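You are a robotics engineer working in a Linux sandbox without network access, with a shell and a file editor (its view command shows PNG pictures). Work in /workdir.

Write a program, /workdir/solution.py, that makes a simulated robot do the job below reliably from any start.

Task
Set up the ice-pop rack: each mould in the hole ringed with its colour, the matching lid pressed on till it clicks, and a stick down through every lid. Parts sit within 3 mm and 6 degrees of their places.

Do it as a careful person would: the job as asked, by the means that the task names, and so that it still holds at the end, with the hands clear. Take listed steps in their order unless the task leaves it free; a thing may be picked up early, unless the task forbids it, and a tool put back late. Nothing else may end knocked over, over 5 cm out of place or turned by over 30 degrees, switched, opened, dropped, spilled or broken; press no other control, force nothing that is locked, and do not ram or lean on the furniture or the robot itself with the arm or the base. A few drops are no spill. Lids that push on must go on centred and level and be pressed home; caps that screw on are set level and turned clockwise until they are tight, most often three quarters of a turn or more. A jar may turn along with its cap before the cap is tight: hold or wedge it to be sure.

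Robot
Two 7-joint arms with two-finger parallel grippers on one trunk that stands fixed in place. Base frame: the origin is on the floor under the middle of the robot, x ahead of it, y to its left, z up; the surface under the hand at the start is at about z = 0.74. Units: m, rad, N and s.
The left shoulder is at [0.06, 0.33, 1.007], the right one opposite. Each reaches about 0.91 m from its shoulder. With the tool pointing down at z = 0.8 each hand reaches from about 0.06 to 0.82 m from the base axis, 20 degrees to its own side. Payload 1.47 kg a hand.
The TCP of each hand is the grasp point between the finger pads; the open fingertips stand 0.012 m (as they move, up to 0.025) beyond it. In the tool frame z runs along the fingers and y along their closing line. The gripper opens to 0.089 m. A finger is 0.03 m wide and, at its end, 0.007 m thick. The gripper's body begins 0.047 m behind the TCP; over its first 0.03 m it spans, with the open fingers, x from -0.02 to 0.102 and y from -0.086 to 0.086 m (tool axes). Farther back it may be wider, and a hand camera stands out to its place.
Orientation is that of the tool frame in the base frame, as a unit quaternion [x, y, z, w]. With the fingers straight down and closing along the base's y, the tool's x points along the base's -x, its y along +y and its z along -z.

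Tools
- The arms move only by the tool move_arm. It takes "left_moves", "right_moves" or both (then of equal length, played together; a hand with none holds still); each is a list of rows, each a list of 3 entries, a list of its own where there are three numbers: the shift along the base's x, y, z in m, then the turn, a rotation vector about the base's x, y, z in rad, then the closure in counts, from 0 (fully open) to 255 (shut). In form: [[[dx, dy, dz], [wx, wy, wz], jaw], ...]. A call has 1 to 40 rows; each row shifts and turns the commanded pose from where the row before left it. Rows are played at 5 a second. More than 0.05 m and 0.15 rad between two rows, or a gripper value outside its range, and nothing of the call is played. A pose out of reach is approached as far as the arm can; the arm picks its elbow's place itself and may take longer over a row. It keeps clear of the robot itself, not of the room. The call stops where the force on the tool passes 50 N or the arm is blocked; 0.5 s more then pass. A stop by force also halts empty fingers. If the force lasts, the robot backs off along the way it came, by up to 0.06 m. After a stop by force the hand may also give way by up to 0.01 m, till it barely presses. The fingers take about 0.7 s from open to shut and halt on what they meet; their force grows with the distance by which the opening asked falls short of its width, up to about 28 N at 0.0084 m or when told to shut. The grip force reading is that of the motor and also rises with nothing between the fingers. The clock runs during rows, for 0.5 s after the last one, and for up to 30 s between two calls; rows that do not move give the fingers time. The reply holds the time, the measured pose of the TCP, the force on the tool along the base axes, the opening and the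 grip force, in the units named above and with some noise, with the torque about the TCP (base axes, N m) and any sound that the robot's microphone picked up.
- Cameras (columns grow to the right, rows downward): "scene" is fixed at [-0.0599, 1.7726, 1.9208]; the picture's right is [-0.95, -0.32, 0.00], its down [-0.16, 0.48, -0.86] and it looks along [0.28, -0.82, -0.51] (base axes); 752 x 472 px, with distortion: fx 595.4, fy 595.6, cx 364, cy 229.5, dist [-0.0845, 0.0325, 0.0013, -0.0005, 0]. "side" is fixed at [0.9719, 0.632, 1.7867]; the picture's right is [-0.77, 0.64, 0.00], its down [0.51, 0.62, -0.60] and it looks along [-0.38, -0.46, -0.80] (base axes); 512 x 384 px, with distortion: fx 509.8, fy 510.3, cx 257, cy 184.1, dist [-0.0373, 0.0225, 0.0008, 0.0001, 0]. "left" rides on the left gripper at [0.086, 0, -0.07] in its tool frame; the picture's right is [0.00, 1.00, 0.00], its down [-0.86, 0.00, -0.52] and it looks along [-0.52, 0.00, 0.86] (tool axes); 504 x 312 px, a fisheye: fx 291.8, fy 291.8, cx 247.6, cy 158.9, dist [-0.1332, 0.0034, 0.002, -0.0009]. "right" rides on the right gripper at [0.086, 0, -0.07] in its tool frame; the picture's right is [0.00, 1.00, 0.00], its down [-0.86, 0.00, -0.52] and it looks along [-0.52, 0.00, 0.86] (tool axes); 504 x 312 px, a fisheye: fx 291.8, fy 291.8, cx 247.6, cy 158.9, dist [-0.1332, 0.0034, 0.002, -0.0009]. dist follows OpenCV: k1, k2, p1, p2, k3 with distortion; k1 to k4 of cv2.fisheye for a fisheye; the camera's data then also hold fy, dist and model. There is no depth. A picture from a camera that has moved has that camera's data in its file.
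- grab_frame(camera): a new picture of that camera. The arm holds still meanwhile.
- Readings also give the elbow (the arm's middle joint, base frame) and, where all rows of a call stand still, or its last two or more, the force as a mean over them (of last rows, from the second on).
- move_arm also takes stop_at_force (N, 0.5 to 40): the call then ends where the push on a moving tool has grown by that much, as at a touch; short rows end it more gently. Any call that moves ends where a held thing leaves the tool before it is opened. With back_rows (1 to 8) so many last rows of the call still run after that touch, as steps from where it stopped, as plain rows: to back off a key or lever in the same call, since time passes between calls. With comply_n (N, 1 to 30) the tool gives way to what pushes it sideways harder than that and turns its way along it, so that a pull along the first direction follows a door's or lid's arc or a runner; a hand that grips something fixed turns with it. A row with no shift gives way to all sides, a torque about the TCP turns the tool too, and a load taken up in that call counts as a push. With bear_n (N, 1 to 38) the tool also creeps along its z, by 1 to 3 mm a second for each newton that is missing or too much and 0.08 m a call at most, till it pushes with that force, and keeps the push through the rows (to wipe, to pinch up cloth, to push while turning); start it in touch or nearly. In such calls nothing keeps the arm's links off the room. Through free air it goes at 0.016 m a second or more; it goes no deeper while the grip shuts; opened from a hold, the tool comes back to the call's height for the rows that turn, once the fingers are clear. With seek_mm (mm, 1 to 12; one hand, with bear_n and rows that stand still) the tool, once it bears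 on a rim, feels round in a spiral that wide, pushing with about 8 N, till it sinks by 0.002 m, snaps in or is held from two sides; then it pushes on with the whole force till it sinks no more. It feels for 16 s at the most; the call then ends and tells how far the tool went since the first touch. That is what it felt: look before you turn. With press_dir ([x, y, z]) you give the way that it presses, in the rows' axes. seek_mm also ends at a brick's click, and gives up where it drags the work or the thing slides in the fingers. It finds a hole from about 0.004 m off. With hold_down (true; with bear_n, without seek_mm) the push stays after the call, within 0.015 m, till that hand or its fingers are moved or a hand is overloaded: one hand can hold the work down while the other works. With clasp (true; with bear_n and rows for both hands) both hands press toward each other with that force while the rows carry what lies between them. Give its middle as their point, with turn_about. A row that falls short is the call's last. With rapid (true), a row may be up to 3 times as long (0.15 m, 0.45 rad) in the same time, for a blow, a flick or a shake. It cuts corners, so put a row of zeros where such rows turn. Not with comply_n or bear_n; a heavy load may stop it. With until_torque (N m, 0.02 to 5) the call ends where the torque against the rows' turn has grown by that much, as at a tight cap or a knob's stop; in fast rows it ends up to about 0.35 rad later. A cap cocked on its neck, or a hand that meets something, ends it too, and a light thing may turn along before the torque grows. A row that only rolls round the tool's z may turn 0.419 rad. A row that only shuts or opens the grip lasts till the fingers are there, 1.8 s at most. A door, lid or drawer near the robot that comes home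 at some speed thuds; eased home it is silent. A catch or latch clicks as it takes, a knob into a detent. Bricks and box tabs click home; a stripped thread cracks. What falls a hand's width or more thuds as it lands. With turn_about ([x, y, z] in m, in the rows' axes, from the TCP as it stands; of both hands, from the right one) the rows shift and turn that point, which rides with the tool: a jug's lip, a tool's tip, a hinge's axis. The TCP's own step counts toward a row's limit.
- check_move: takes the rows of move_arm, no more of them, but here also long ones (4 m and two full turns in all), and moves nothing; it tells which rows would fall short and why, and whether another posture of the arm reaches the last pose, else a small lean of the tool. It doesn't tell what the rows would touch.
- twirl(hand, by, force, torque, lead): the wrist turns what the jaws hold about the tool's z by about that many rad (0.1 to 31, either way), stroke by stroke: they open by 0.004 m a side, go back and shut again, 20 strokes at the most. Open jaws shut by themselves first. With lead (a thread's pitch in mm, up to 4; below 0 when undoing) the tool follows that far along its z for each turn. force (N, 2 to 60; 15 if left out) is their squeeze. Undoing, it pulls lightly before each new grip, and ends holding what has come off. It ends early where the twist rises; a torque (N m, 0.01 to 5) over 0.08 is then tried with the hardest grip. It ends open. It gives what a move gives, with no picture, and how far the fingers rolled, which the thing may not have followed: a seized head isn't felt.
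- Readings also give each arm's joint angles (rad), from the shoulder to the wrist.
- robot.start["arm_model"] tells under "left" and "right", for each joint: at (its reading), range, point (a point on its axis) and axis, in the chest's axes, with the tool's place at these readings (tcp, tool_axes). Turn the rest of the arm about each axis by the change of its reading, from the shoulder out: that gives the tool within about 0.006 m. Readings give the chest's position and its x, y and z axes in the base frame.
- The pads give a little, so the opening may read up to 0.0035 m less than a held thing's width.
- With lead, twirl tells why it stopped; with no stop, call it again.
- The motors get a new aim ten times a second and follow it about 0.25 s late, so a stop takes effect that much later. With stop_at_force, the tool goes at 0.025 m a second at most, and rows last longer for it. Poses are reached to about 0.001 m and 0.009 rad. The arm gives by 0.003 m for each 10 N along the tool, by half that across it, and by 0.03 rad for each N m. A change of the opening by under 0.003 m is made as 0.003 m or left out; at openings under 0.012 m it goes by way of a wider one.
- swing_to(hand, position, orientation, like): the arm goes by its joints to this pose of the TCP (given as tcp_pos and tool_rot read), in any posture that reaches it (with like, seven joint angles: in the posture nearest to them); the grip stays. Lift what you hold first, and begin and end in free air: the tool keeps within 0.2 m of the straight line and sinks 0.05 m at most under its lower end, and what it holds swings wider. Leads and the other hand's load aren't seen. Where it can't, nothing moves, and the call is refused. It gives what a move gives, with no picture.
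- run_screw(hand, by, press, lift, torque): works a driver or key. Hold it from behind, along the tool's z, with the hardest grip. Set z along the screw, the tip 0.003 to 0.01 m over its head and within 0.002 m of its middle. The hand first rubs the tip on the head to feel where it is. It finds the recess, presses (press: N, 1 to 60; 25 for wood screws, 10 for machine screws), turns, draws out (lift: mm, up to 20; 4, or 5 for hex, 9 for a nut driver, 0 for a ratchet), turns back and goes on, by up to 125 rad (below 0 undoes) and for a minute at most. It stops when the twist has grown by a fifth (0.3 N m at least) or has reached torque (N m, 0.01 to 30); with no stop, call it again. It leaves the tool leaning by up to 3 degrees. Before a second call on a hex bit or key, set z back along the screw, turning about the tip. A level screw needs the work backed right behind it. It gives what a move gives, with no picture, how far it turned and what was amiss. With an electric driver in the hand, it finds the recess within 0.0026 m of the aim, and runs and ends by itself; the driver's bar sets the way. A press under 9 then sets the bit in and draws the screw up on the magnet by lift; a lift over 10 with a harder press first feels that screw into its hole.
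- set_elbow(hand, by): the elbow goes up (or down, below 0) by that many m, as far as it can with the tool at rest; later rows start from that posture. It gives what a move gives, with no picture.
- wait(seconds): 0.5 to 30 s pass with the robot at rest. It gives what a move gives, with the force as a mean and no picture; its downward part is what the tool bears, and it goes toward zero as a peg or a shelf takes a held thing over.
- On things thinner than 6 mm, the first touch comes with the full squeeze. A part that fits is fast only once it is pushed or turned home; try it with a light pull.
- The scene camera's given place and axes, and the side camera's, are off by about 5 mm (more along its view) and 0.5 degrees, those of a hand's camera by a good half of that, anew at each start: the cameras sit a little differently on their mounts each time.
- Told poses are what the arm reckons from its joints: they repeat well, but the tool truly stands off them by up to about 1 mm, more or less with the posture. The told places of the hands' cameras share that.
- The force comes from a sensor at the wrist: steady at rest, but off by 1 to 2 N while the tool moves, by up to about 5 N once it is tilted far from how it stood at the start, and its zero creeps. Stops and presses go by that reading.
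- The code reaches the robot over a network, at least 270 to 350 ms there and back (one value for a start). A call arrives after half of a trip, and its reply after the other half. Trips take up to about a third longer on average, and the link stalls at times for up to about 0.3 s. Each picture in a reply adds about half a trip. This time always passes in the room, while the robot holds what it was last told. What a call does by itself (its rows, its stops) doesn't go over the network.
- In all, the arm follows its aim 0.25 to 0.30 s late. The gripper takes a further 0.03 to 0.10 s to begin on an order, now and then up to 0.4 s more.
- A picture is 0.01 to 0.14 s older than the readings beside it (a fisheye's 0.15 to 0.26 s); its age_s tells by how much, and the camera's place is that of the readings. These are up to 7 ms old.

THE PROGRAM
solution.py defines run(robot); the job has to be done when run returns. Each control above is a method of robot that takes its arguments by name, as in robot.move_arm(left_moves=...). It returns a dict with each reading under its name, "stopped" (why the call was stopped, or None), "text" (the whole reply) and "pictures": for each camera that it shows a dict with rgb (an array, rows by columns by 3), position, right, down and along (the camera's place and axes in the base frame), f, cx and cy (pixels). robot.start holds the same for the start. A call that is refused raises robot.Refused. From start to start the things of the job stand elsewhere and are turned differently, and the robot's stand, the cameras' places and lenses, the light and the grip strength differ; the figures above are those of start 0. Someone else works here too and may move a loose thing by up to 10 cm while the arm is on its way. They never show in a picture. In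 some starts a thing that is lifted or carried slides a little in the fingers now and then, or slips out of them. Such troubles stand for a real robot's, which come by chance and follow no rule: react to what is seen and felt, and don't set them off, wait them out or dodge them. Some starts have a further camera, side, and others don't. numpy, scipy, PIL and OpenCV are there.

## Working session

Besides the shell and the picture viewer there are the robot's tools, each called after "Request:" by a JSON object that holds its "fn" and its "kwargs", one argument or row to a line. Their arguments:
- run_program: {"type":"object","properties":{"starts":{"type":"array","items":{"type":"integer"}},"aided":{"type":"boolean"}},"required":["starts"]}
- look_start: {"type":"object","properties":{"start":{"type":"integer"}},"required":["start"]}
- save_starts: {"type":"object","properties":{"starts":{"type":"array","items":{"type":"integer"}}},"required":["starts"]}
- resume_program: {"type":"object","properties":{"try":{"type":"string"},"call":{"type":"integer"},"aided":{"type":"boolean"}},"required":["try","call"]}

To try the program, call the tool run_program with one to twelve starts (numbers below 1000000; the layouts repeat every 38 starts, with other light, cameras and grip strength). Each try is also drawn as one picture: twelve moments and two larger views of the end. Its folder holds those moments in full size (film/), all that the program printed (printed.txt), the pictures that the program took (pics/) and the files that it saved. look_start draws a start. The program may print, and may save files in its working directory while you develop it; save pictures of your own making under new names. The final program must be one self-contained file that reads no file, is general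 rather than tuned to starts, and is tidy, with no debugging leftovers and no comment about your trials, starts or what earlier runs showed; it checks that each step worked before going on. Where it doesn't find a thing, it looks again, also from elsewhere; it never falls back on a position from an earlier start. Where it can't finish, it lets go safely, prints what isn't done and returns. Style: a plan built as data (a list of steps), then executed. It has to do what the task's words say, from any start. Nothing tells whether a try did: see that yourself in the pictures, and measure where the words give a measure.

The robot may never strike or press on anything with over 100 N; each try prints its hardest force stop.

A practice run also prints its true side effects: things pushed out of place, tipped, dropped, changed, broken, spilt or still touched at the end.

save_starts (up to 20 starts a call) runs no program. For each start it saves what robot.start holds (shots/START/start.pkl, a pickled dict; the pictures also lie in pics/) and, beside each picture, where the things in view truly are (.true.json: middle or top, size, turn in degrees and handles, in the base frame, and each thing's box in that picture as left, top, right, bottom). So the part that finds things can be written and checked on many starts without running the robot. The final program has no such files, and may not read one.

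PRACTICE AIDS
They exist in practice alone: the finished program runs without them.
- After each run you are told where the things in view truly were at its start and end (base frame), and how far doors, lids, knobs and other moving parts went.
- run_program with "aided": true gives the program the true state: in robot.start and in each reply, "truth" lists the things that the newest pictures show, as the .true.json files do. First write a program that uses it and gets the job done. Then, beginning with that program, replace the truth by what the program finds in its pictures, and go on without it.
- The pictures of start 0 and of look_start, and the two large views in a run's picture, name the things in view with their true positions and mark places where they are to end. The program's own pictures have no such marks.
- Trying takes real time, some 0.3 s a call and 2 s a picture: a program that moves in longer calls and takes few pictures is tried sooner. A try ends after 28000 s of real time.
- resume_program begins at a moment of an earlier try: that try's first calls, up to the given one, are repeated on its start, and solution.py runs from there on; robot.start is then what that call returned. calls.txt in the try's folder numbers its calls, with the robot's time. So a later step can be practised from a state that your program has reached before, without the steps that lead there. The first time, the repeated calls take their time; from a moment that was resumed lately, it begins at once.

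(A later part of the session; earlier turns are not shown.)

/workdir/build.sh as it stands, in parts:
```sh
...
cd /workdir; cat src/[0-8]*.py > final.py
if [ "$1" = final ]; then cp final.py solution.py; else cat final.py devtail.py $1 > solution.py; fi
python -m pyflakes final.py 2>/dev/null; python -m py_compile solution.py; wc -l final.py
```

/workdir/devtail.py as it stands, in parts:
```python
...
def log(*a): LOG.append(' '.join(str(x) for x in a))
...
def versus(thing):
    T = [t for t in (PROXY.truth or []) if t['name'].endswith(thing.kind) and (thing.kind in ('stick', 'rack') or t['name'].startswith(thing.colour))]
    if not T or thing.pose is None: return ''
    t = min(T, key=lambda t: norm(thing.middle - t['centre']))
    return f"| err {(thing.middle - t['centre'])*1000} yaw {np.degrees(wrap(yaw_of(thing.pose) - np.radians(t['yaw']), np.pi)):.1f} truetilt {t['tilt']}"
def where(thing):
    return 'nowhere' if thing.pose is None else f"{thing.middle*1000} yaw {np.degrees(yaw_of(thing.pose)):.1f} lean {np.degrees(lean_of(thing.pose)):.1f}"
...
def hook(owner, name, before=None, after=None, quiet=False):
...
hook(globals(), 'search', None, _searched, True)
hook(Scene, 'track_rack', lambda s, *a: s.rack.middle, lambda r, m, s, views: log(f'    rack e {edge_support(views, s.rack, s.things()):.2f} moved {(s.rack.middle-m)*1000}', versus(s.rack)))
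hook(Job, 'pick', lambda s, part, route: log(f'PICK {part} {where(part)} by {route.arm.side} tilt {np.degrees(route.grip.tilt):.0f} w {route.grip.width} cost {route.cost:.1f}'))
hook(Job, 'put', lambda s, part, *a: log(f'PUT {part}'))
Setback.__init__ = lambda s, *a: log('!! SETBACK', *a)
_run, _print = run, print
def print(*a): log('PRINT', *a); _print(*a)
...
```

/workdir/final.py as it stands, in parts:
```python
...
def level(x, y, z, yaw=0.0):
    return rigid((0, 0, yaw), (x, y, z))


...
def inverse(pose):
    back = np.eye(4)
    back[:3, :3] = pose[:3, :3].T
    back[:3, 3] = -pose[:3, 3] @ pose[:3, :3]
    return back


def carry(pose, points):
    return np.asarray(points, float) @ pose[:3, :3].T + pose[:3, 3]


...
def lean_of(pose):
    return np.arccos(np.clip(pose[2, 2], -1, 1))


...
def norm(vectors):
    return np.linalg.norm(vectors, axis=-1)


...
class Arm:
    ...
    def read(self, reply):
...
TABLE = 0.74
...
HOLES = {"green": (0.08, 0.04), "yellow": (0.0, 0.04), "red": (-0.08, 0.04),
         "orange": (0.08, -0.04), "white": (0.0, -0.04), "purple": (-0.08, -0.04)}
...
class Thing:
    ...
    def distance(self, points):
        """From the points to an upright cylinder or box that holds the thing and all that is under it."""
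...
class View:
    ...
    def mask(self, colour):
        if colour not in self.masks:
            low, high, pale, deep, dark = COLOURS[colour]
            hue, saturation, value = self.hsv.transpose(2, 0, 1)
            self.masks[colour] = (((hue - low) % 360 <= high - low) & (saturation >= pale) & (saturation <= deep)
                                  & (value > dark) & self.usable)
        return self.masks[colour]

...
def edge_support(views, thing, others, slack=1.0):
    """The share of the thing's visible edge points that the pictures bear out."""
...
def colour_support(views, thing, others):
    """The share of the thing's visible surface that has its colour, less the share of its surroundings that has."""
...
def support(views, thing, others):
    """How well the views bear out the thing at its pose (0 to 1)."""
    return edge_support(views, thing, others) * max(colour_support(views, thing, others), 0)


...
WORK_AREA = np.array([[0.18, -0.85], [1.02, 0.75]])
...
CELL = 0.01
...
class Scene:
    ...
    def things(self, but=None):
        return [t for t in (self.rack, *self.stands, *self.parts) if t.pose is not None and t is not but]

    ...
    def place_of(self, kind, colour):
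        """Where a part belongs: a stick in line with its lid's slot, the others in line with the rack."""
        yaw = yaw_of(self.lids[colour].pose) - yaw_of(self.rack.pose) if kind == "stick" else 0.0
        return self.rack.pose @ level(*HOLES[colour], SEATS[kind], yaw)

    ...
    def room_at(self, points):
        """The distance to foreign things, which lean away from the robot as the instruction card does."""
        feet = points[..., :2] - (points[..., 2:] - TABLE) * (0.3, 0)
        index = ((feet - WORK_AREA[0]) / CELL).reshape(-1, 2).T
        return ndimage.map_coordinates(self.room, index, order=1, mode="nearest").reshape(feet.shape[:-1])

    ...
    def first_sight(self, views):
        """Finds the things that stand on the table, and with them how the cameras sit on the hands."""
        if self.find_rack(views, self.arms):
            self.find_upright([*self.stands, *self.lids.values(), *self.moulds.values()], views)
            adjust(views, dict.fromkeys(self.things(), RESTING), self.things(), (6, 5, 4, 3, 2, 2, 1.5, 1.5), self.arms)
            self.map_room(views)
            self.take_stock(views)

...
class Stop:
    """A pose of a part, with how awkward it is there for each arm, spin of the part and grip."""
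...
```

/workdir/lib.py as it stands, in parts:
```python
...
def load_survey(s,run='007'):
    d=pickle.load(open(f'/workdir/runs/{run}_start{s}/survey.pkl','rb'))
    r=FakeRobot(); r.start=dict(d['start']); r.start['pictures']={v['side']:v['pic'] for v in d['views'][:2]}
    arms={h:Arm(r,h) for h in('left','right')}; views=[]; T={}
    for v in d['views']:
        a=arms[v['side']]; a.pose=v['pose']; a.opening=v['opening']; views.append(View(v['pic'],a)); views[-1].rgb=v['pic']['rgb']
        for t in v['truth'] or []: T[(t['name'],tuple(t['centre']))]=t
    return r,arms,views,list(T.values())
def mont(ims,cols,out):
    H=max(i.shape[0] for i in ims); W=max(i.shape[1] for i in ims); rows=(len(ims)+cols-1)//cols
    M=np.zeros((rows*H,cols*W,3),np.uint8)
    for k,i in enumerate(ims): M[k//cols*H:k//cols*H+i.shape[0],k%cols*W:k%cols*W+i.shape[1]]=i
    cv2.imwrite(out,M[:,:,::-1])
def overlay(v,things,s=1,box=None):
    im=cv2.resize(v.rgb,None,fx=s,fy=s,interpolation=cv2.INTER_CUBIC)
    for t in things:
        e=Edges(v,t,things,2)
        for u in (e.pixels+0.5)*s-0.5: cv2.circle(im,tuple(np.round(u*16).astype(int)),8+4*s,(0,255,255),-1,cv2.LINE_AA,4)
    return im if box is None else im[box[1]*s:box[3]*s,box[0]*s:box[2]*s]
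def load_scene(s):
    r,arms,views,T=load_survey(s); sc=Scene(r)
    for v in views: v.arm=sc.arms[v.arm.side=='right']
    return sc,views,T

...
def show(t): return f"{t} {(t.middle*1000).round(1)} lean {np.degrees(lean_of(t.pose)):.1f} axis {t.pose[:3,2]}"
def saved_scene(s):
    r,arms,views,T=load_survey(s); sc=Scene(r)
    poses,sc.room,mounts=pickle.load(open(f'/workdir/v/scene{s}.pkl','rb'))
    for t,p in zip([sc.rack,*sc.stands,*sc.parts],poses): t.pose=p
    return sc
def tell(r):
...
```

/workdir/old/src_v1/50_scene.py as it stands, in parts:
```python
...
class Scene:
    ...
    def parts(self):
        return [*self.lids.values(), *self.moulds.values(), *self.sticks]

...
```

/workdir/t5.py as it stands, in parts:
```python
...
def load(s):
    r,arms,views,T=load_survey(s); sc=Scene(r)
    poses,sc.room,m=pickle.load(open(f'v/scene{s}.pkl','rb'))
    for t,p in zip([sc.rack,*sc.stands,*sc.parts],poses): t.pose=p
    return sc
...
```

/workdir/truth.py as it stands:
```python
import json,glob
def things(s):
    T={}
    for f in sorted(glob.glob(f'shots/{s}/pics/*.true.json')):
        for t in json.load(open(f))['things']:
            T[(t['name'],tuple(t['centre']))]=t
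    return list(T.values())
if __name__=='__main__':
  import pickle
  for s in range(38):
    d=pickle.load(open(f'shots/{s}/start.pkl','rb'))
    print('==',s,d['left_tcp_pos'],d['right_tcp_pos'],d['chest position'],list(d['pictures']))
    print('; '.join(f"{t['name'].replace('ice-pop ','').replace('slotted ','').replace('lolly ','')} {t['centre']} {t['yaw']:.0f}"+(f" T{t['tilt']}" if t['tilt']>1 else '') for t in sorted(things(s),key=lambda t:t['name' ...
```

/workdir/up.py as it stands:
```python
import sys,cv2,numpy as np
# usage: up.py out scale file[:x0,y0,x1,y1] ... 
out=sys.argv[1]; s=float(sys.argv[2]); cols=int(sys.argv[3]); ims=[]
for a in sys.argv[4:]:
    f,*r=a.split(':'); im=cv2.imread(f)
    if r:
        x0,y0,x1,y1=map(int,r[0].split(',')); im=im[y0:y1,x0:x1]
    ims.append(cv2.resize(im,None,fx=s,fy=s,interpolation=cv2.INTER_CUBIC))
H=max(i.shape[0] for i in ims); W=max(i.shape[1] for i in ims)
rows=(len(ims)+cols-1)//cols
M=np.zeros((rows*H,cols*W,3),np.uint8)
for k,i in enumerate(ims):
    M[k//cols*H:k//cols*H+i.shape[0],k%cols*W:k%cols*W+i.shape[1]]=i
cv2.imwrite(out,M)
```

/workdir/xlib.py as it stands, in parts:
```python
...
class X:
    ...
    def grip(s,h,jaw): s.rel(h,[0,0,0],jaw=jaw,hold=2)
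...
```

```bash
cd /workdir && python - <<'EOF'
s=open('devtail.py').read()
a=s.index("hook(Scene, 'track_rack'"); b=s.index("Setback.__init__")
s=s[:a]+'''hook(Scene, 'track', lambda s, holder, views: holder.middle, lambda r, m, s, holder, views: log(f'    track {holder} {r} e {edge_support(views, holder, s.things()):.2f} moved {(holder.middle-m)*1000}', versus(holder)))
def _route(route):
    a, b = route.start @ inverse(route.hold), route.goal @ inverse(route.hold)
    L = lambda t: '%+.0f' % (np.degrees(np.arccos(-t[2, 2].clip(-1, 1))) * (1 if t[2, 0] < 0 else -1))
    return f"by {route.arm.side} lean {L(a)}>{L(b)} w {route.grip.width}{' skim' if route.grip.skims else ''} cost {route.cost:.1f} to {route.colour or 'table @%.0f' % np.degrees(lean_of(route.goal))}"
hook(Job, 'pick', lambda s, route: log(f'PICK {route.part} {where(route.part)} {_route(route)}'))
hook(Job, 'put', lambda s, route: log(f'PUT {route.part}'))
hook(Job, 'set_down', lambda s, route, pose: log(f'SETDOWN {route.part}'))
hook(Job, 'check_load', lambda s, arm, view: arm.load.pose, lambda r, m, s, arm, view: log(f'    load {arm.load} slid {norm(carry(arm.load.pose, arm.load.shape.corners) - carry(m, arm.load.shape.corners)).max()*1000:.1f} {where(arm.load)}', versus(arm.load)))
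hook(Crew, 'survey', lambda s: log('SURVEY'), lambda r, m, s: log('SURVEYED missing', [str(p) for p in s.scene.parts if p.pose is None], 'seated', len(s.scene.seated), 'cpu %.0f' % time.process_time()))
hook(Crew, 'hunt', lambda s, part, views: log(f'HUNT {part}'))
'''+s[b:]
open('devtail.py','w').write(s)
EOF
cat > t10.py <<'EOF'
from lib import *
s,kind,col=int(sys.argv[1]),sys.argv[2],sys.argv[3]
sc=saved_scene(s)
for k in 'mould','lid':
    for c in HOLES:
        if (k,c)==(kind,col): break
        p=(sc.moulds if k=='mould' else sc.lids)[c]; p.pose=sc.place_of(k,c); sc.seated[p]=c
    else: continue
    break
part=(sc.moulds if kind=='mould' else sc.lids)[col]
print(show(part), 'room',sc.room_at(part.middle))
for o in sc.things(part):
    if o.distance(part.middle)<0.08: print('  near',o,o.distance(part.middle)*1000, (o.middle*1000))
st=Stop(sc,part,part.pose); en=Stop(sc,part,sc.place_of(kind,col),0,col)
print('start min',st.costs.min((1,2)),'end min',en.costs.min((1,2)))
print('start by grip',st.costs.min(1)[:,::2].round(0))
print('end by grip',en.costs.min(1)[:,::2].round(0))
im=np.clip(sc.room*2000+60,0,255).astype(np.uint8); im=cv2.resize(im,None,fx=5,fy=5,interpolation=cv2.INTER_NEAREST); im=np.dstack([im]*3).copy()
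for t in sc.things():
    c=carry(t.pose,t.shape.corners)[:,:2]; px=((c-WORK_AREA[0])/CELL*5+2.5)[:,::-1]
    cv2.polylines(im,[cv2.convexHull(px.astype(np.int32))],True,(0,0,255) if t is part else (255,0,0))
cv2.imwrite('v/room.png',im[::-1,::-1])
EOF
python t10.py 7 lid yellow; cp v/room.png v/room7.png; python t10.py 9 mould white; python up.py v/a.png 1 1 v/room7.png v/room.png
```

```text
yellow lid [ 810.7 -433.5  750.1] lean 0.1 axis [0. 0. 1.] room 0.017316054205771963
  near wood stand 69.33245769849061 [ 721.41 -398.14  761.72]
start min [1000.     68.06] end min [0.75 0.73]
start by grip [[1000. 1000. 1000. 1000. 1000. 1000. 1000. 1000. 1000. 1000. 1000. 1000. 1000. 1000. 1000. 1000. 1000. 1000. 1000. 1000. 1000.]
 [1000. 1000. 1000.  416.  369.   88.  254.  390.  427. 1000. 1000. 1000.   68.  186.  255.  377.  712.  985. 1000. 1000. 1000.]]
end by grip [[1000. 1000. 1000.    5.    4.    3.    2.    1.    1.    1.    1.    1.    1.    2.    3.    4.    7.   11. 1000. 1000. 1000.]
 [1000. 1000. 1000.    5.    4.    3.    2.    1.    1.    1.    1.    1.    1.    2.    3.    4.    6.    7. 1000. 1000. 1000.]]
white mould [ 869.6 -292.1  776.2] lean 0.1 axis [-0. -0.  1.] room -0.03377418804603764
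start min [1000.    408.85] end min [0.62 0.6 ]
start by grip [[1000. 1000. 1000. 1000. 1000. 1000. 1000. 1000. 1000. 1000. 1000. 1000. 1000. 1000. 1000. 1000. 1000. 1000. 1000. 1000. 1000.]
 [1000. 1000. 1000.  528.  409.  460.  544.  828. 1000. 1000. 1000. 1000. 1000. 1000.  427.  412.  411.  531. 1000. 1000. 1000.]]
end by grip [[1000. 1000. 1000.    5.    4.    3.    2.    1.    1.    1.    1.    1.    1.    2.    3.    4.    5.    7. 1000. 1000. 1000.]
 [1000. 1000. 1000.    7.    5.    3.    2.    1.    1.    1.    1.    1.    1.    2.    3.    5.    8.   35. 1000. 1000. 1000.]]
```

View /workdir/v/a.png

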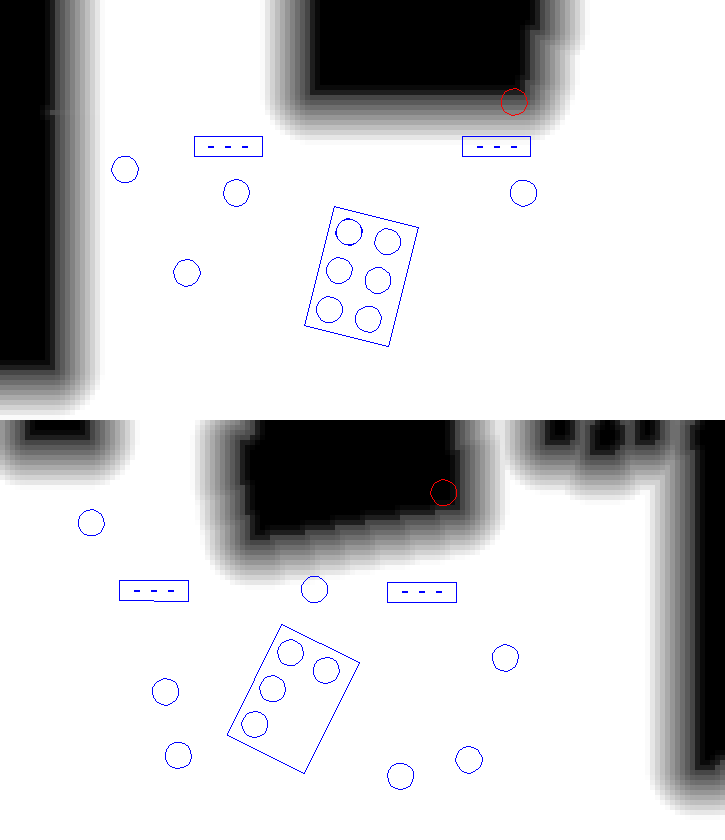

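```bash
cd /workdir && cat t8.py; ls -la v/scene*.pkl; python - <<'EOF'
from lib import *
for s in 5,7,9,12,15,17,25,28,30,31,33,36:
    r,arms,views,T=load_survey(s); sc=saved_scene(s)
    out=[]
    for p in sc.parts:
        if p.kind=='stick': continue
        t=[t for t in T if t['name']==f'{p.colour} {p.kind}' or (t['name'].startswith(p.colour) and t['name'].endswith(p.kind))]
        if p.pose is None: out.append(f'{p} None'); continue
        if not t: out.append(f'{p} notruth {p.middle}'); continue
        e=norm(p.middle-t[0]['centre'])
        if e>0.003: out.append(f'{p} err {e*1000:.0f} at {p.middle} true {t[0]["centre"]}')
    print(s,out)
EOF
```

```text
from lib import *
for s in map(int,sys.argv[1:]):
    sc,views,T=load_scene(s); t0=time.time(); sc.first_sight(views)
    print(s,'missing',[str(p) for p in sc.parts if p.pose is None],'rack %.2f'%edge_support(views,sc.rack,sc.things()),'sticks',np.array([support(views,k,sc.things()) for k in sc.sticks if k.pose is not None]),
      'ghosts',np.array([support(views,Thing('stick','wood',st.pose@level(o,0,.01)),sc.things()) for st in sc.stands for o in(-.017,.017)]),flush=True)
    pickle.dump(({str(i):t.pose for i,t in enumerate([sc.rack,*sc.stands,*sc.parts])},sc.room,[a.mount for a in sc.arms]),open(f'v/sceneB{s}.pkl','wb'))
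-rw-r--r-- 1 agent agent 101292 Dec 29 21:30 v/scene12.pkl
-rw-r--r-- 1 agent agent 101292 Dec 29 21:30 v/scene15.pkl
-rw-r--r-- 1 agent agent 101292 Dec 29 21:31 v/scene17.pkl
-rw-r--r-- 1 agent agent 101292 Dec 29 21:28 v/scene25.pkl
-rw-r--r-- 1 agent agent 101292 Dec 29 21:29 v/scene28.pkl
-rw-r--r-- 1 agent agent 101292 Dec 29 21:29 v/scene30.pkl
-rw-r--r-- 1 agent agent 101292 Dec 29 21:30 v/scene31.pkl
-rw-r--r-- 1 agent agent 101292 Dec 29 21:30 v/scene33.pkl
-rw-r--r-- 1 agent agent 101292 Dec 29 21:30 v/scene36.pkl
-rw-r--r-- 1 agent agent 101292 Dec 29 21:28 v/scene5.pkl
-rw-r--r-- 1 agent agent 101292 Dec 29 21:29 v/scene7.pkl
-rw-r--r-- 1 agent agent 101292 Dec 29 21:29 v/scene9.pkl
-rw-r--r-- 1 agent agent 111467 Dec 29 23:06 v/sceneB12.pkl
-rw-r--r-- 1 agent agent 111467 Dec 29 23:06 v/sceneB15.pkl
-rw-r--r-- 1 agent agent 111308 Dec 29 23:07 v/sceneB17.pkl
-rw-r--r-- 1 agent agent 111467 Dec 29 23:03 v/sceneB25.pkl
-rw-r--r-- 1 agent agent 111467 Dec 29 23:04 v/sceneB28.pkl
-rw-r--r-- 1 agent agent 111467 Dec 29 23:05 v/sceneB30.pkl
-rw-r--r-- 1 agent agent 111308 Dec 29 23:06 v/sceneB31.pkl
-rw-r--r-- 1 agent agent 111467 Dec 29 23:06 v/sceneB33.pkl
-rw-r--r-- 1 agent agent 111308 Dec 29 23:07 v/sceneB36.pkl
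-rw-r--r-- 1 agent agent 111467 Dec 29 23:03 v/sceneB5.pkl
-rw-r--r-- 1 agent agent 111467 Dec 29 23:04 v/sceneB7.pkl
-rw-r--r-- 1 agent agent 111467 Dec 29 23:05 v/sceneB9.pkl
5 ['orange lid notruth [ 0.41 -0.39  0.75]', 'white lid notruth [0.64 0.15 0.75]', 'purple lid notruth [0.53 0.26 0.75]']
7 ['orange lid notruth [ 0.63 -0.45  0.75]', 'white lid notruth [0.68 0.34 0.75]', 'purple lid notruth [0.47 0.22 0.75]']
9 ['orange lid notruth [ 0.34 -0.34  0.75]', 'white lid notruth [ 0.68 -0.03  0.75]', 'purple lid notruth [0.47 0.26 0.75]', 'purple mould err 3 at [0.81 0.41 0.78] true [0.806, 0.413, 0.777]']
12 ['orange lid notruth [ 0.73 -0.14  0.75]', 'white lid notruth [0.71 0.04 0.75]', 'purple lid notruth [0.53 0.44 0.75]']
15 ['orange lid notruth [ 0.44 -0.28  0.75]']
17 ['orange lid notruth [ 0.76 -0.02  0.75]', 'white lid notruth [0.77 0.18 0.75]', 'purple lid notruth [0.56 0.29 0.75]']
25 ['orange lid notruth [ 0.52 -0.23  0.75]', 'white lid notruth [0.69 0.08 0.75]', 'purple lid notruth [0.76 0.24 0.75]']
28 ['orange lid notruth [ 0.42 -0.28  0.75]', 'white lid notruth [0.61 0.25 0.75]', 'purple lid notruth [0.49 0.47 0.75]']
30 ['orange lid notruth [ 0.61 -0.54  0.75]', 'white lid notruth [ 0.46 -0.15  0.75]', 'purple lid notruth [0.53 0.11 0.75]']
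31 ['orange lid notruth [ 0.47 -0.54  0.75]', 'white lid notruth [ 0.73 -0.08  0.75]', 'purple lid notruth [0.45 0.26 0.75]']
33 ['orange lid notruth [ 0.34 -0.28  0.75]', 'white lid notruth [0.59 0.23 0.75]', 'purple lid notruth [0.62 0.41 0.75]']
36 ['orange lid notruth [ 0.74 -0.36  0.75]', 'white lid notruth [0.62 0.43 0.75]', 'purple lid notruth [0.39 0.37 0.75]']
```

```bash
cd /workdir && ls shots/9/pics shots/7/pics; python - <<'EOF'
from lib import *
ims=[]
for s in 7,9:
    sc,views,T=load_scene(s)
    ims+= [v.rgb for v in views if v.arm.side=='right'][1:5]
mont(ims,2,'v/a.png')
EOF
python up.py v/b.png 1 2 shots/7/pics/000_scene.png shots/9/pics/000_scene.png
```

```text
shots/7/pics:
000_left.json
000_left.png
000_left.true.json
000_right.json
000_right.png
000_right.true.json
000_scene.json
000_scene.png
000_scene.true.json
000_side.json
000_side.png
000_side.true.json

shots/9/pics:
000_left.json
000_left.png
000_left.true.json
000_right.json
000_right.png
000_right.true.json
000_scene.json
000_scene.png
000_scene.true.json
000_side.json
000_side.png
000_side.true.json
```

View /workdir/v/a.png

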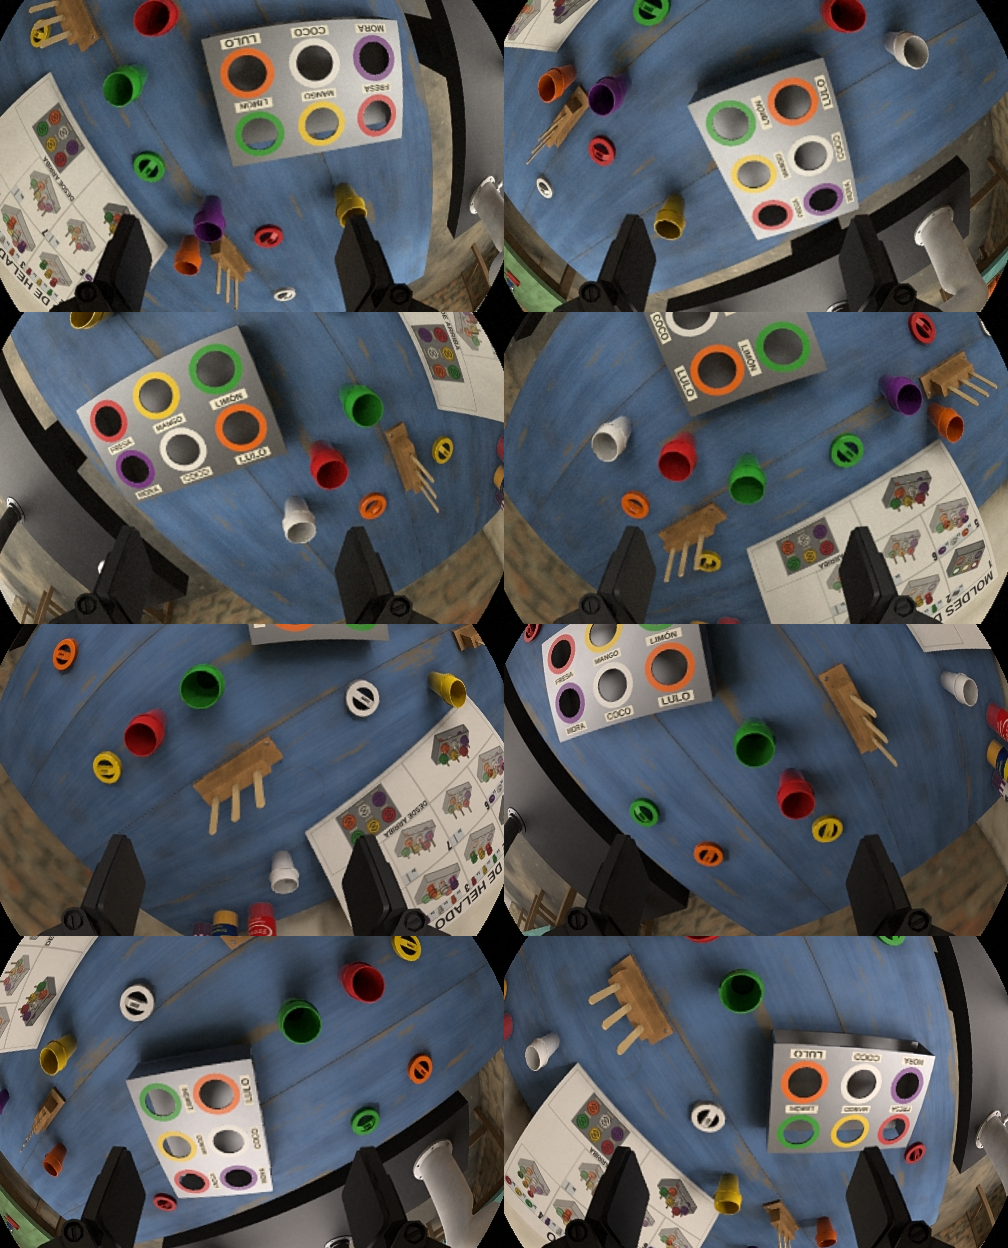

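View /workdir/v/b.png

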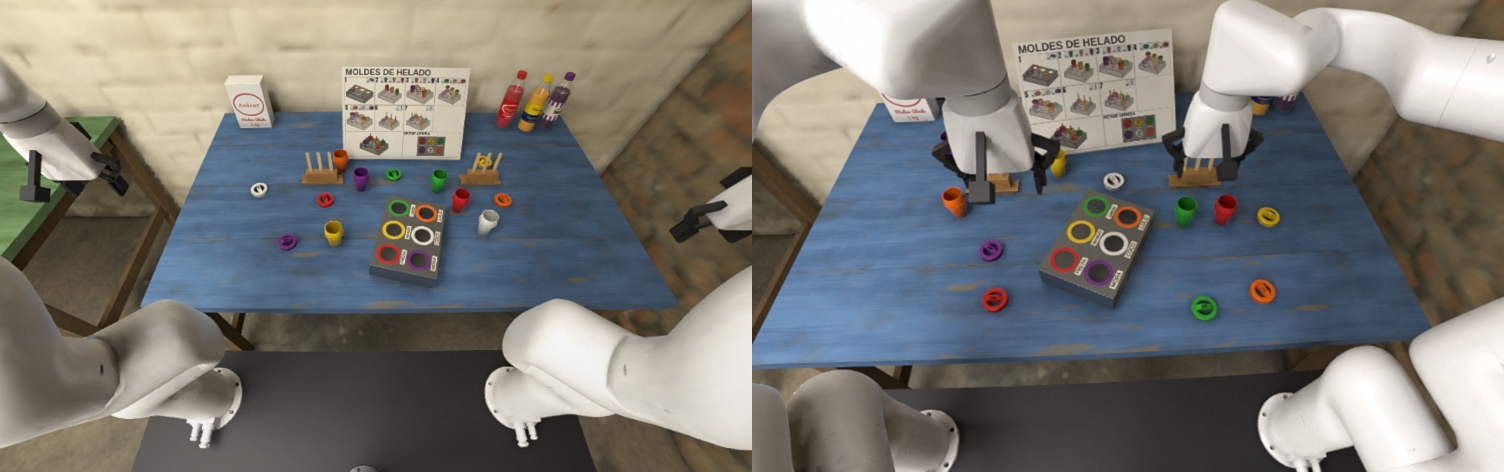

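```bash
cd /workdir && python - <<'EOF'
s=open('lib.py').read()
s=s.replace("""    poses,sc.room,mounts=pickle.load(open(f'/workdir/v/scene{s}.pkl','rb'))
    for t,p in zip([sc.rack,*sc.stands,*sc.parts],poses): t.pose=p
""","""    poses,sc.room,mounts=pickle.load(open(f'/workdir/v/sceneB{s}.pkl','rb'))
    old=pickle.load(open(f'/workdir/v/scene{s}.pkl','rb'))[0]
    for t,p,o in zip([sc.rack,*sc.stands,*sc.parts],poses.values(),old): t.pose=p if p is not None else o
""")
open('lib.py','w').write(s)
EOF
(python t9.py no 5 7 9 12 15 17 > o1.txt &  python t9.py no 25 28 30 31 33 36 > o2.txt; wait); cat o1.txt o2.txt
```

```text
5 3 r-9>-9:1 | l-18>-18:1 | l+0>-0:1 | l-27>-27:2 | r-9>-9:1 | l-9>-9:1 | r-0>-0:1 | r-0>-0:1 | l+0>-0:1 | r-0>-0:1 | l-9>-9:2 | l-0>-0:1 | r+0>+0:0 | r+0>+0:0 | l-9>-9:0 | r-0>+0:0 | l+0>-0:0 | l+0>-0:0
7 3 r+0>+0:1 | r+0>+0:1 | r+0>+0:1 | l-18>-18:1 | r-0>+0:1 | l-9>-9:1 | r-9>-9:1 | r-18>-18:1 | l+0>-0:1 | r-0>-0:1 | l-0>-0:1 | r-0>+0:1 | l-9>-9:0 | l-0>+0:0 | l-0>+0:0 | r+0>+0:0 | r+0>+0:0 | r+0>+0:0
9 3 r+0>+0:1 | l-0>+0:1 | r+1>+0:1 | l+0>-0:1 | r-36>-36:3 | l-18>-18:1 | l+0>+0:1 | r-0>+0:1 | r+0>+0:1 | l-9>-9:1 | r+0>+0:1 | l+0>-0:1 | r+0>+0:0 | l+1>+0:0 | l+1>+0:0 | r+0>+0:0 | r+0>+0:0 | l+1>+0:0
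12 3 r-0>+0:1 | l-36>-36:3 | r+0>+0:1 | l+0>-0:1 | r-0>+0:1 | l+0>-0:1 | r-9>-9:1 | l+0>-0:1 | r+0>+0:1 | r+0>+0:1 | l-9>-9:1 | l-0>-0:1 | l+0>-0:0 | r-0>+0:0 | r-0>+0:0 | l+0>-0:0 | l+0>-0:0 | r+0>+0:0
15 3 r+0>+0:1 | r+0>+0:1 | r+0>+0:1 | l-18>-18:1 | r-1>+0:1 | l-18>-18:1 | r-9>-9:1 | r-9>-9:1 | l-9>-9:1 | r-0>+0:1 | r-18>-18:5 | l-18>-18:1 | r-0>+0:0 | r-0>+0:0 | l-18>-18:1 | r-0>+0:0 | l-9>-9:0 | l-0>-0:0
17 5 r+0>+0:1 | l-0>-0:1 | FAIL | l-18>-18:1 | r+0>+0:1 | l+0>-0:1 | l-0>+0:1 | r-0>+0:1 | l-28>-27:1 | r-18>-18:2 | l-18>-18:1 | l-0>-0:1 | r+0>-0:0 | r+0>-0:0 | r+0>-0:0 | l+0>-0:0 | l+0>-0:0 | l+0>-0:0
25 3 r-18>-18:1 | l-0>-0:1 | r+0>+0:1 | l-0>-0:1 | r-9>-9:1 | l-0>-0:1 | r-0>+0:1 | l+0>-0:1 | l+0>-0:1 | r-0>+0:1 | l-0>-0:1 | l-9>-9:1 | r+0>+0:0 | l+0>-0:0 | l+0>-0:0 | r+0>+0:0 | r+0>+0:0 | l+0>-0:0
28 2 r-9>-9:1 | l-9>-9:1 | l-27>-27:2 | l+0>+0:1 | r+0>+0:1 | l+0>+0:1 | r-0>+0:1 | r-9>-9:1 | l-18>-18:2 | r+0>+0:1 | l+0>-0:1 | l+0>+0:1 | r+0>+0:0 | r-18>-18:1 | r-36>-36:2 | l-0>-0:0 | l+0>+0:0 | l+0>+0:0
30 3 r+0>+0:1 | l-27>-27:2 | r+1>+0:1 | r-0>+0:1 | r-0>+0:1 | l+0>+0:1 | r+1>+0:1 | r-0>+0:1 | r-0>+0:1 | r+0>+0:1 | r+0>+0:1 | l+0>+0:1 | r+0>+0:0 | r+0>-0:0 | l-27>-27:1 | r+0>+0:0 | l-18>-18:1 | l-9>-9:0
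31 5 r+9>+9:1 | l-9>-9:1 | r-18>-18:1 | r-0>+0:1 | r+0>+0:1 | l-0>-0:1 | r-0>-0:1 | r+18>+18:2 | l-0>-0:1 | r+27>+27:252 | r-9>-9:1 | l+0>-0:1 | l+0>-0:0 | l+0>-0:0 | l+0>-0:0 | r-0>-0:0 | r-0>-0:0 | r-0>-0:0
33 3 r+0>+0:1 | r+0>+0:1 | r-18>-18:1 | r-9>-9:1 | r+0>+0:1 | l-27>-27:2 | r-0>+0:1 | r-0>+0:1 | r+9>+9:1 | l-0>+0:1 | l-0>+0:1 | l+0>+0:1 | r+0>+0:0 | r+0>+0:0 | r-0>+0:0 | l-0>+0:0 | l-0>+0:0 | l-0>+0:0
36 5 l+0>-0:1 | l-0>-0:1 | l-9>-9:1 | l-0>-0:1 | r-9>-9:3 | l-0>-0:1 | l-9>-9:2 | r-9>-9:1 | l-54>-54:9 | r-1>+0:1 | l+0>+0:1 | l+9>+9:1 | r+0>+0:0 | l-0>-0:0 | l+0>-0:0 | r+0>+0:0 | r+0>+0:0 | l+0>-0:0
```

```bash
cd /workdir && python t10.py 17 mould red; python - <<'EOF'
from lib import *
for s in 17,36:
    r,arms,views,T=load_survey(s); sc=saved_scene(s)
    for p in sc.parts[:12]:
        t=[t for t in T if t['name'].startswith(p.colour) and t['name'].endswith(p.kind)]
        print(s,show(p), t[0]['centre'] if t else None)
EOF
```

```text
red mould [1041.3 -409.9  778.3] lean 0.2 axis [-0. -0.  1.] room 0.18493996483001948
start min [1000. 1000.] end min [0.55 0.55]
start by grip [[1000. 1000. 1000. 1000. 1000. 1000. 1000. 1000. 1000. 1000. 1000. 1000. 1000. 1000. 1000. 1000. 1000. 1000. 1000. 1000. 1000.]
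 [1000. 1000. 1000. 1000. 1000. 1000. 1000. 1000. 1000. 1000. 1000. 1000. 1000. 1000. 1000. 1000. 1000. 1000. 1000. 1000. 1000.]]
end by grip [[1000. 1000. 1000.    5.    3.    2.    2.    1.    1.    1.    1.    1.    1.    2.    3.    4.    8.   34. 1000. 1000. 1000.]
 [1000. 1000. 1000.    5.    4.    2.    2.    1.    1.    1.    1.    1.    1.    2.    3.    4.    5.    7. 1000. 1000. 1000.]]
17 green lid [ 530.5 -176.4  748.2] lean 0.5 axis [0.   0.01 1.  ] [0.531, -0.176, 0.749]
17 yellow lid [ 438.  -251.3  750. ] lean 0.2 axis [-0.  0.  1.] [0.439, -0.251, 0.749]
17 red lid [862.1 335.3 748.4] lean 0.5 axis [-0.01 -0.    1.  ] [0.862, 0.335, 0.749]
17 orange lid [759.8 -22.  749.1] lean 0.0 axis [-0. -0.  1.] None
17 white lid [773.7 175.7 749.1] lean 0.2 axis [-0.  0.  1.] None
17 purple lid [564.  288.3 748.8] lean 0.4 axis [0.   0.01 1.  ] None
17 green mould [ 643.2 -427.6  775. ] lean 0.5 axis [0.01 0.   1.  ] [0.643, -0.424, 0.777]
17 yellow mould [438.1 320.6 775.1] lean 0.3 axis [-0.   -0.01  1.  ] [0.439, 0.321, 0.777]
17 red mould [1041.3 -409.9  778.3] lean 0.2 axis [-0. -0.  1.] [0.771, -0.247, 0.777]
17 orange mould [781.3  65.9 776.6] lean 0.6 axis [-0.01 -0.01  1.  ] [0.782, 0.067, 0.777]
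17 white mould [ 607.  -319.9  778.3] lean 0.1 axis [0. 0. 1.] [0.608, -0.319, 0.777]
17 purple mould [569.9 497.7 776.7] lean 0.1 axis [0. 0. 1.] [0.57, 0.497, 0.777]
36 green lid [747.4  95.4 748.9] lean 0.4 axis [-0.    0.01  1.  ] [0.747, 0.096, 0.749]
36 yellow lid [ 619.  -344.1  749.4] lean 0.1 axis [-0. -0.  1.] [0.619, -0.344, 0.749]
36 red lid [915.7 278.  749.8] lean 0.4 axis [-0.01 -0.    1.  ] [0.916, 0.279, 0.749]
36 orange lid [ 743.6 -355.4  749.9] lean 0.6 axis [-0.01 -0.    1.  ] None
36 white lid [621.4 433.6 748.8] lean 0.1 axis [ 0. -0.  1.] None
36 purple lid [393.6 369.3 749.2] lean 0.2 axis [-0.  0.  1.] None
36 green mould [ 395.4 -192.7  776.9] lean 0.1 axis [ 0. -0.  1.] [0.395, -0.192, 0.777]
36 yellow mould [615.5 280.7 777. ] lean 0.3 axis [-0.  0.  1.] [0.615, 0.281, 0.777]
36 red mould [ 550.8 -203.5  777.2] lean 0.1 axis [ 0. -0.  1.] [0.551, -0.203, 0.777]
36 orange mould [418.7  92.7 776.3] lean 0.1 axis [-0. -0.  1.] [0.419, 0.093, 0.777]
36 white mould [ 769.4 -212.   777.4] lean 0.0 axis [-0. -0.  1.] [0.769, -0.211, 0.777]
36 purple mould [720.1 479.2 775.7] lean 0.4 axis [-0.01 -0.    1.  ] [0.719, 0.478, 0.777]
```

```bash
cd /workdir && cat > t11.py <<'EOF'
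from lib import *
s=17
sc,views,T=load_scene(s)
_r=refine
def refine(views,thing,others,*a,**k):
    r=_r(views,thing,others,*a,**k)
    if thing.kind=='mould' and thing.colour in('red','purple'): print('  ',show(thing),'%.2f e%.2f c%.2f'%(r,edge_support(views,thing,others),colour_support(views,thing,others)))
    return r
import lib; lib.refine=refine
sc.first_sight(views)
print([str(p) for p in sc.parts if p.pose is None])
red=sc.moulds['red']; print(show(red) if red.pose is not None else None)
tr=Thing('mould','red',level(0.771,-0.247,TABLE))
print('true',support(views,tr,sc.things(red)),edge_support(views,tr,sc.things(red)))
vs=[v for v in views if v.arm.side=='right']
mont([overlay(v,sc.things()) for v in vs]+[np.dstack([vs[1].mask('red')*255]*3).astype(np.uint8)],2,'v/a.png')
EOF
python t11.py
```

```text
   red mould [1041.2 -410.3  778.3] lean 0.2 axis [-0. -0.  1.] 0.57 e0.69 c0.82
   red mould [ 770.5 -249.   776. ] lean 0.4 axis [0.   0.01 1.  ] 0.56 e0.77 c0.72
   red mould [ 770.8 -249.   775.9] lean 0.1 axis [0. 0. 1.] 0.55 e0.76 c0.72
   red mould [ 770.6 -248.9  775.7] lean 0.3 axis [ 0. -0.  1.] 0.56 e0.77 c0.72
   red mould [ 770.3 -248.6  776. ] lean 0.2 axis [-0. -0.  1.] 0.56 e0.78 c0.72
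   purple mould [570.1 498.6 775.4] lean 0.3 axis [-0.01 -0.    1.  ] 0.50 e0.78 c0.64
   purple mould [570.3 499.2 775. ] lean 0.5 axis [0.01 0.   1.  ] 0.48 e0.77 c0.63
   purple mould [569.6 497.5 776.8] lean 0.4 axis [ 0.01 -0.    1.  ] 0.50 e0.79 c0.63
   purple mould [561.9 279.5 778. ] lean 0.3 axis [0. 0. 1.] 0.17 e0.40 c0.42
   red mould [1040.5 -409.6  778.4] lean 0.2 axis [-0. -0.  1.] 0.53 e0.66 c0.81
   purple mould [569.9 498.1 776.2] lean 0.4 axis [ 0.01 -0.    1.  ] 0.51 e0.80 c0.63
[]
red mould [1040.5 -409.6  778.4] lean 0.2 axis [-0. -0.  1.]
true 0.5887639992476119 0.7337461300309598
```

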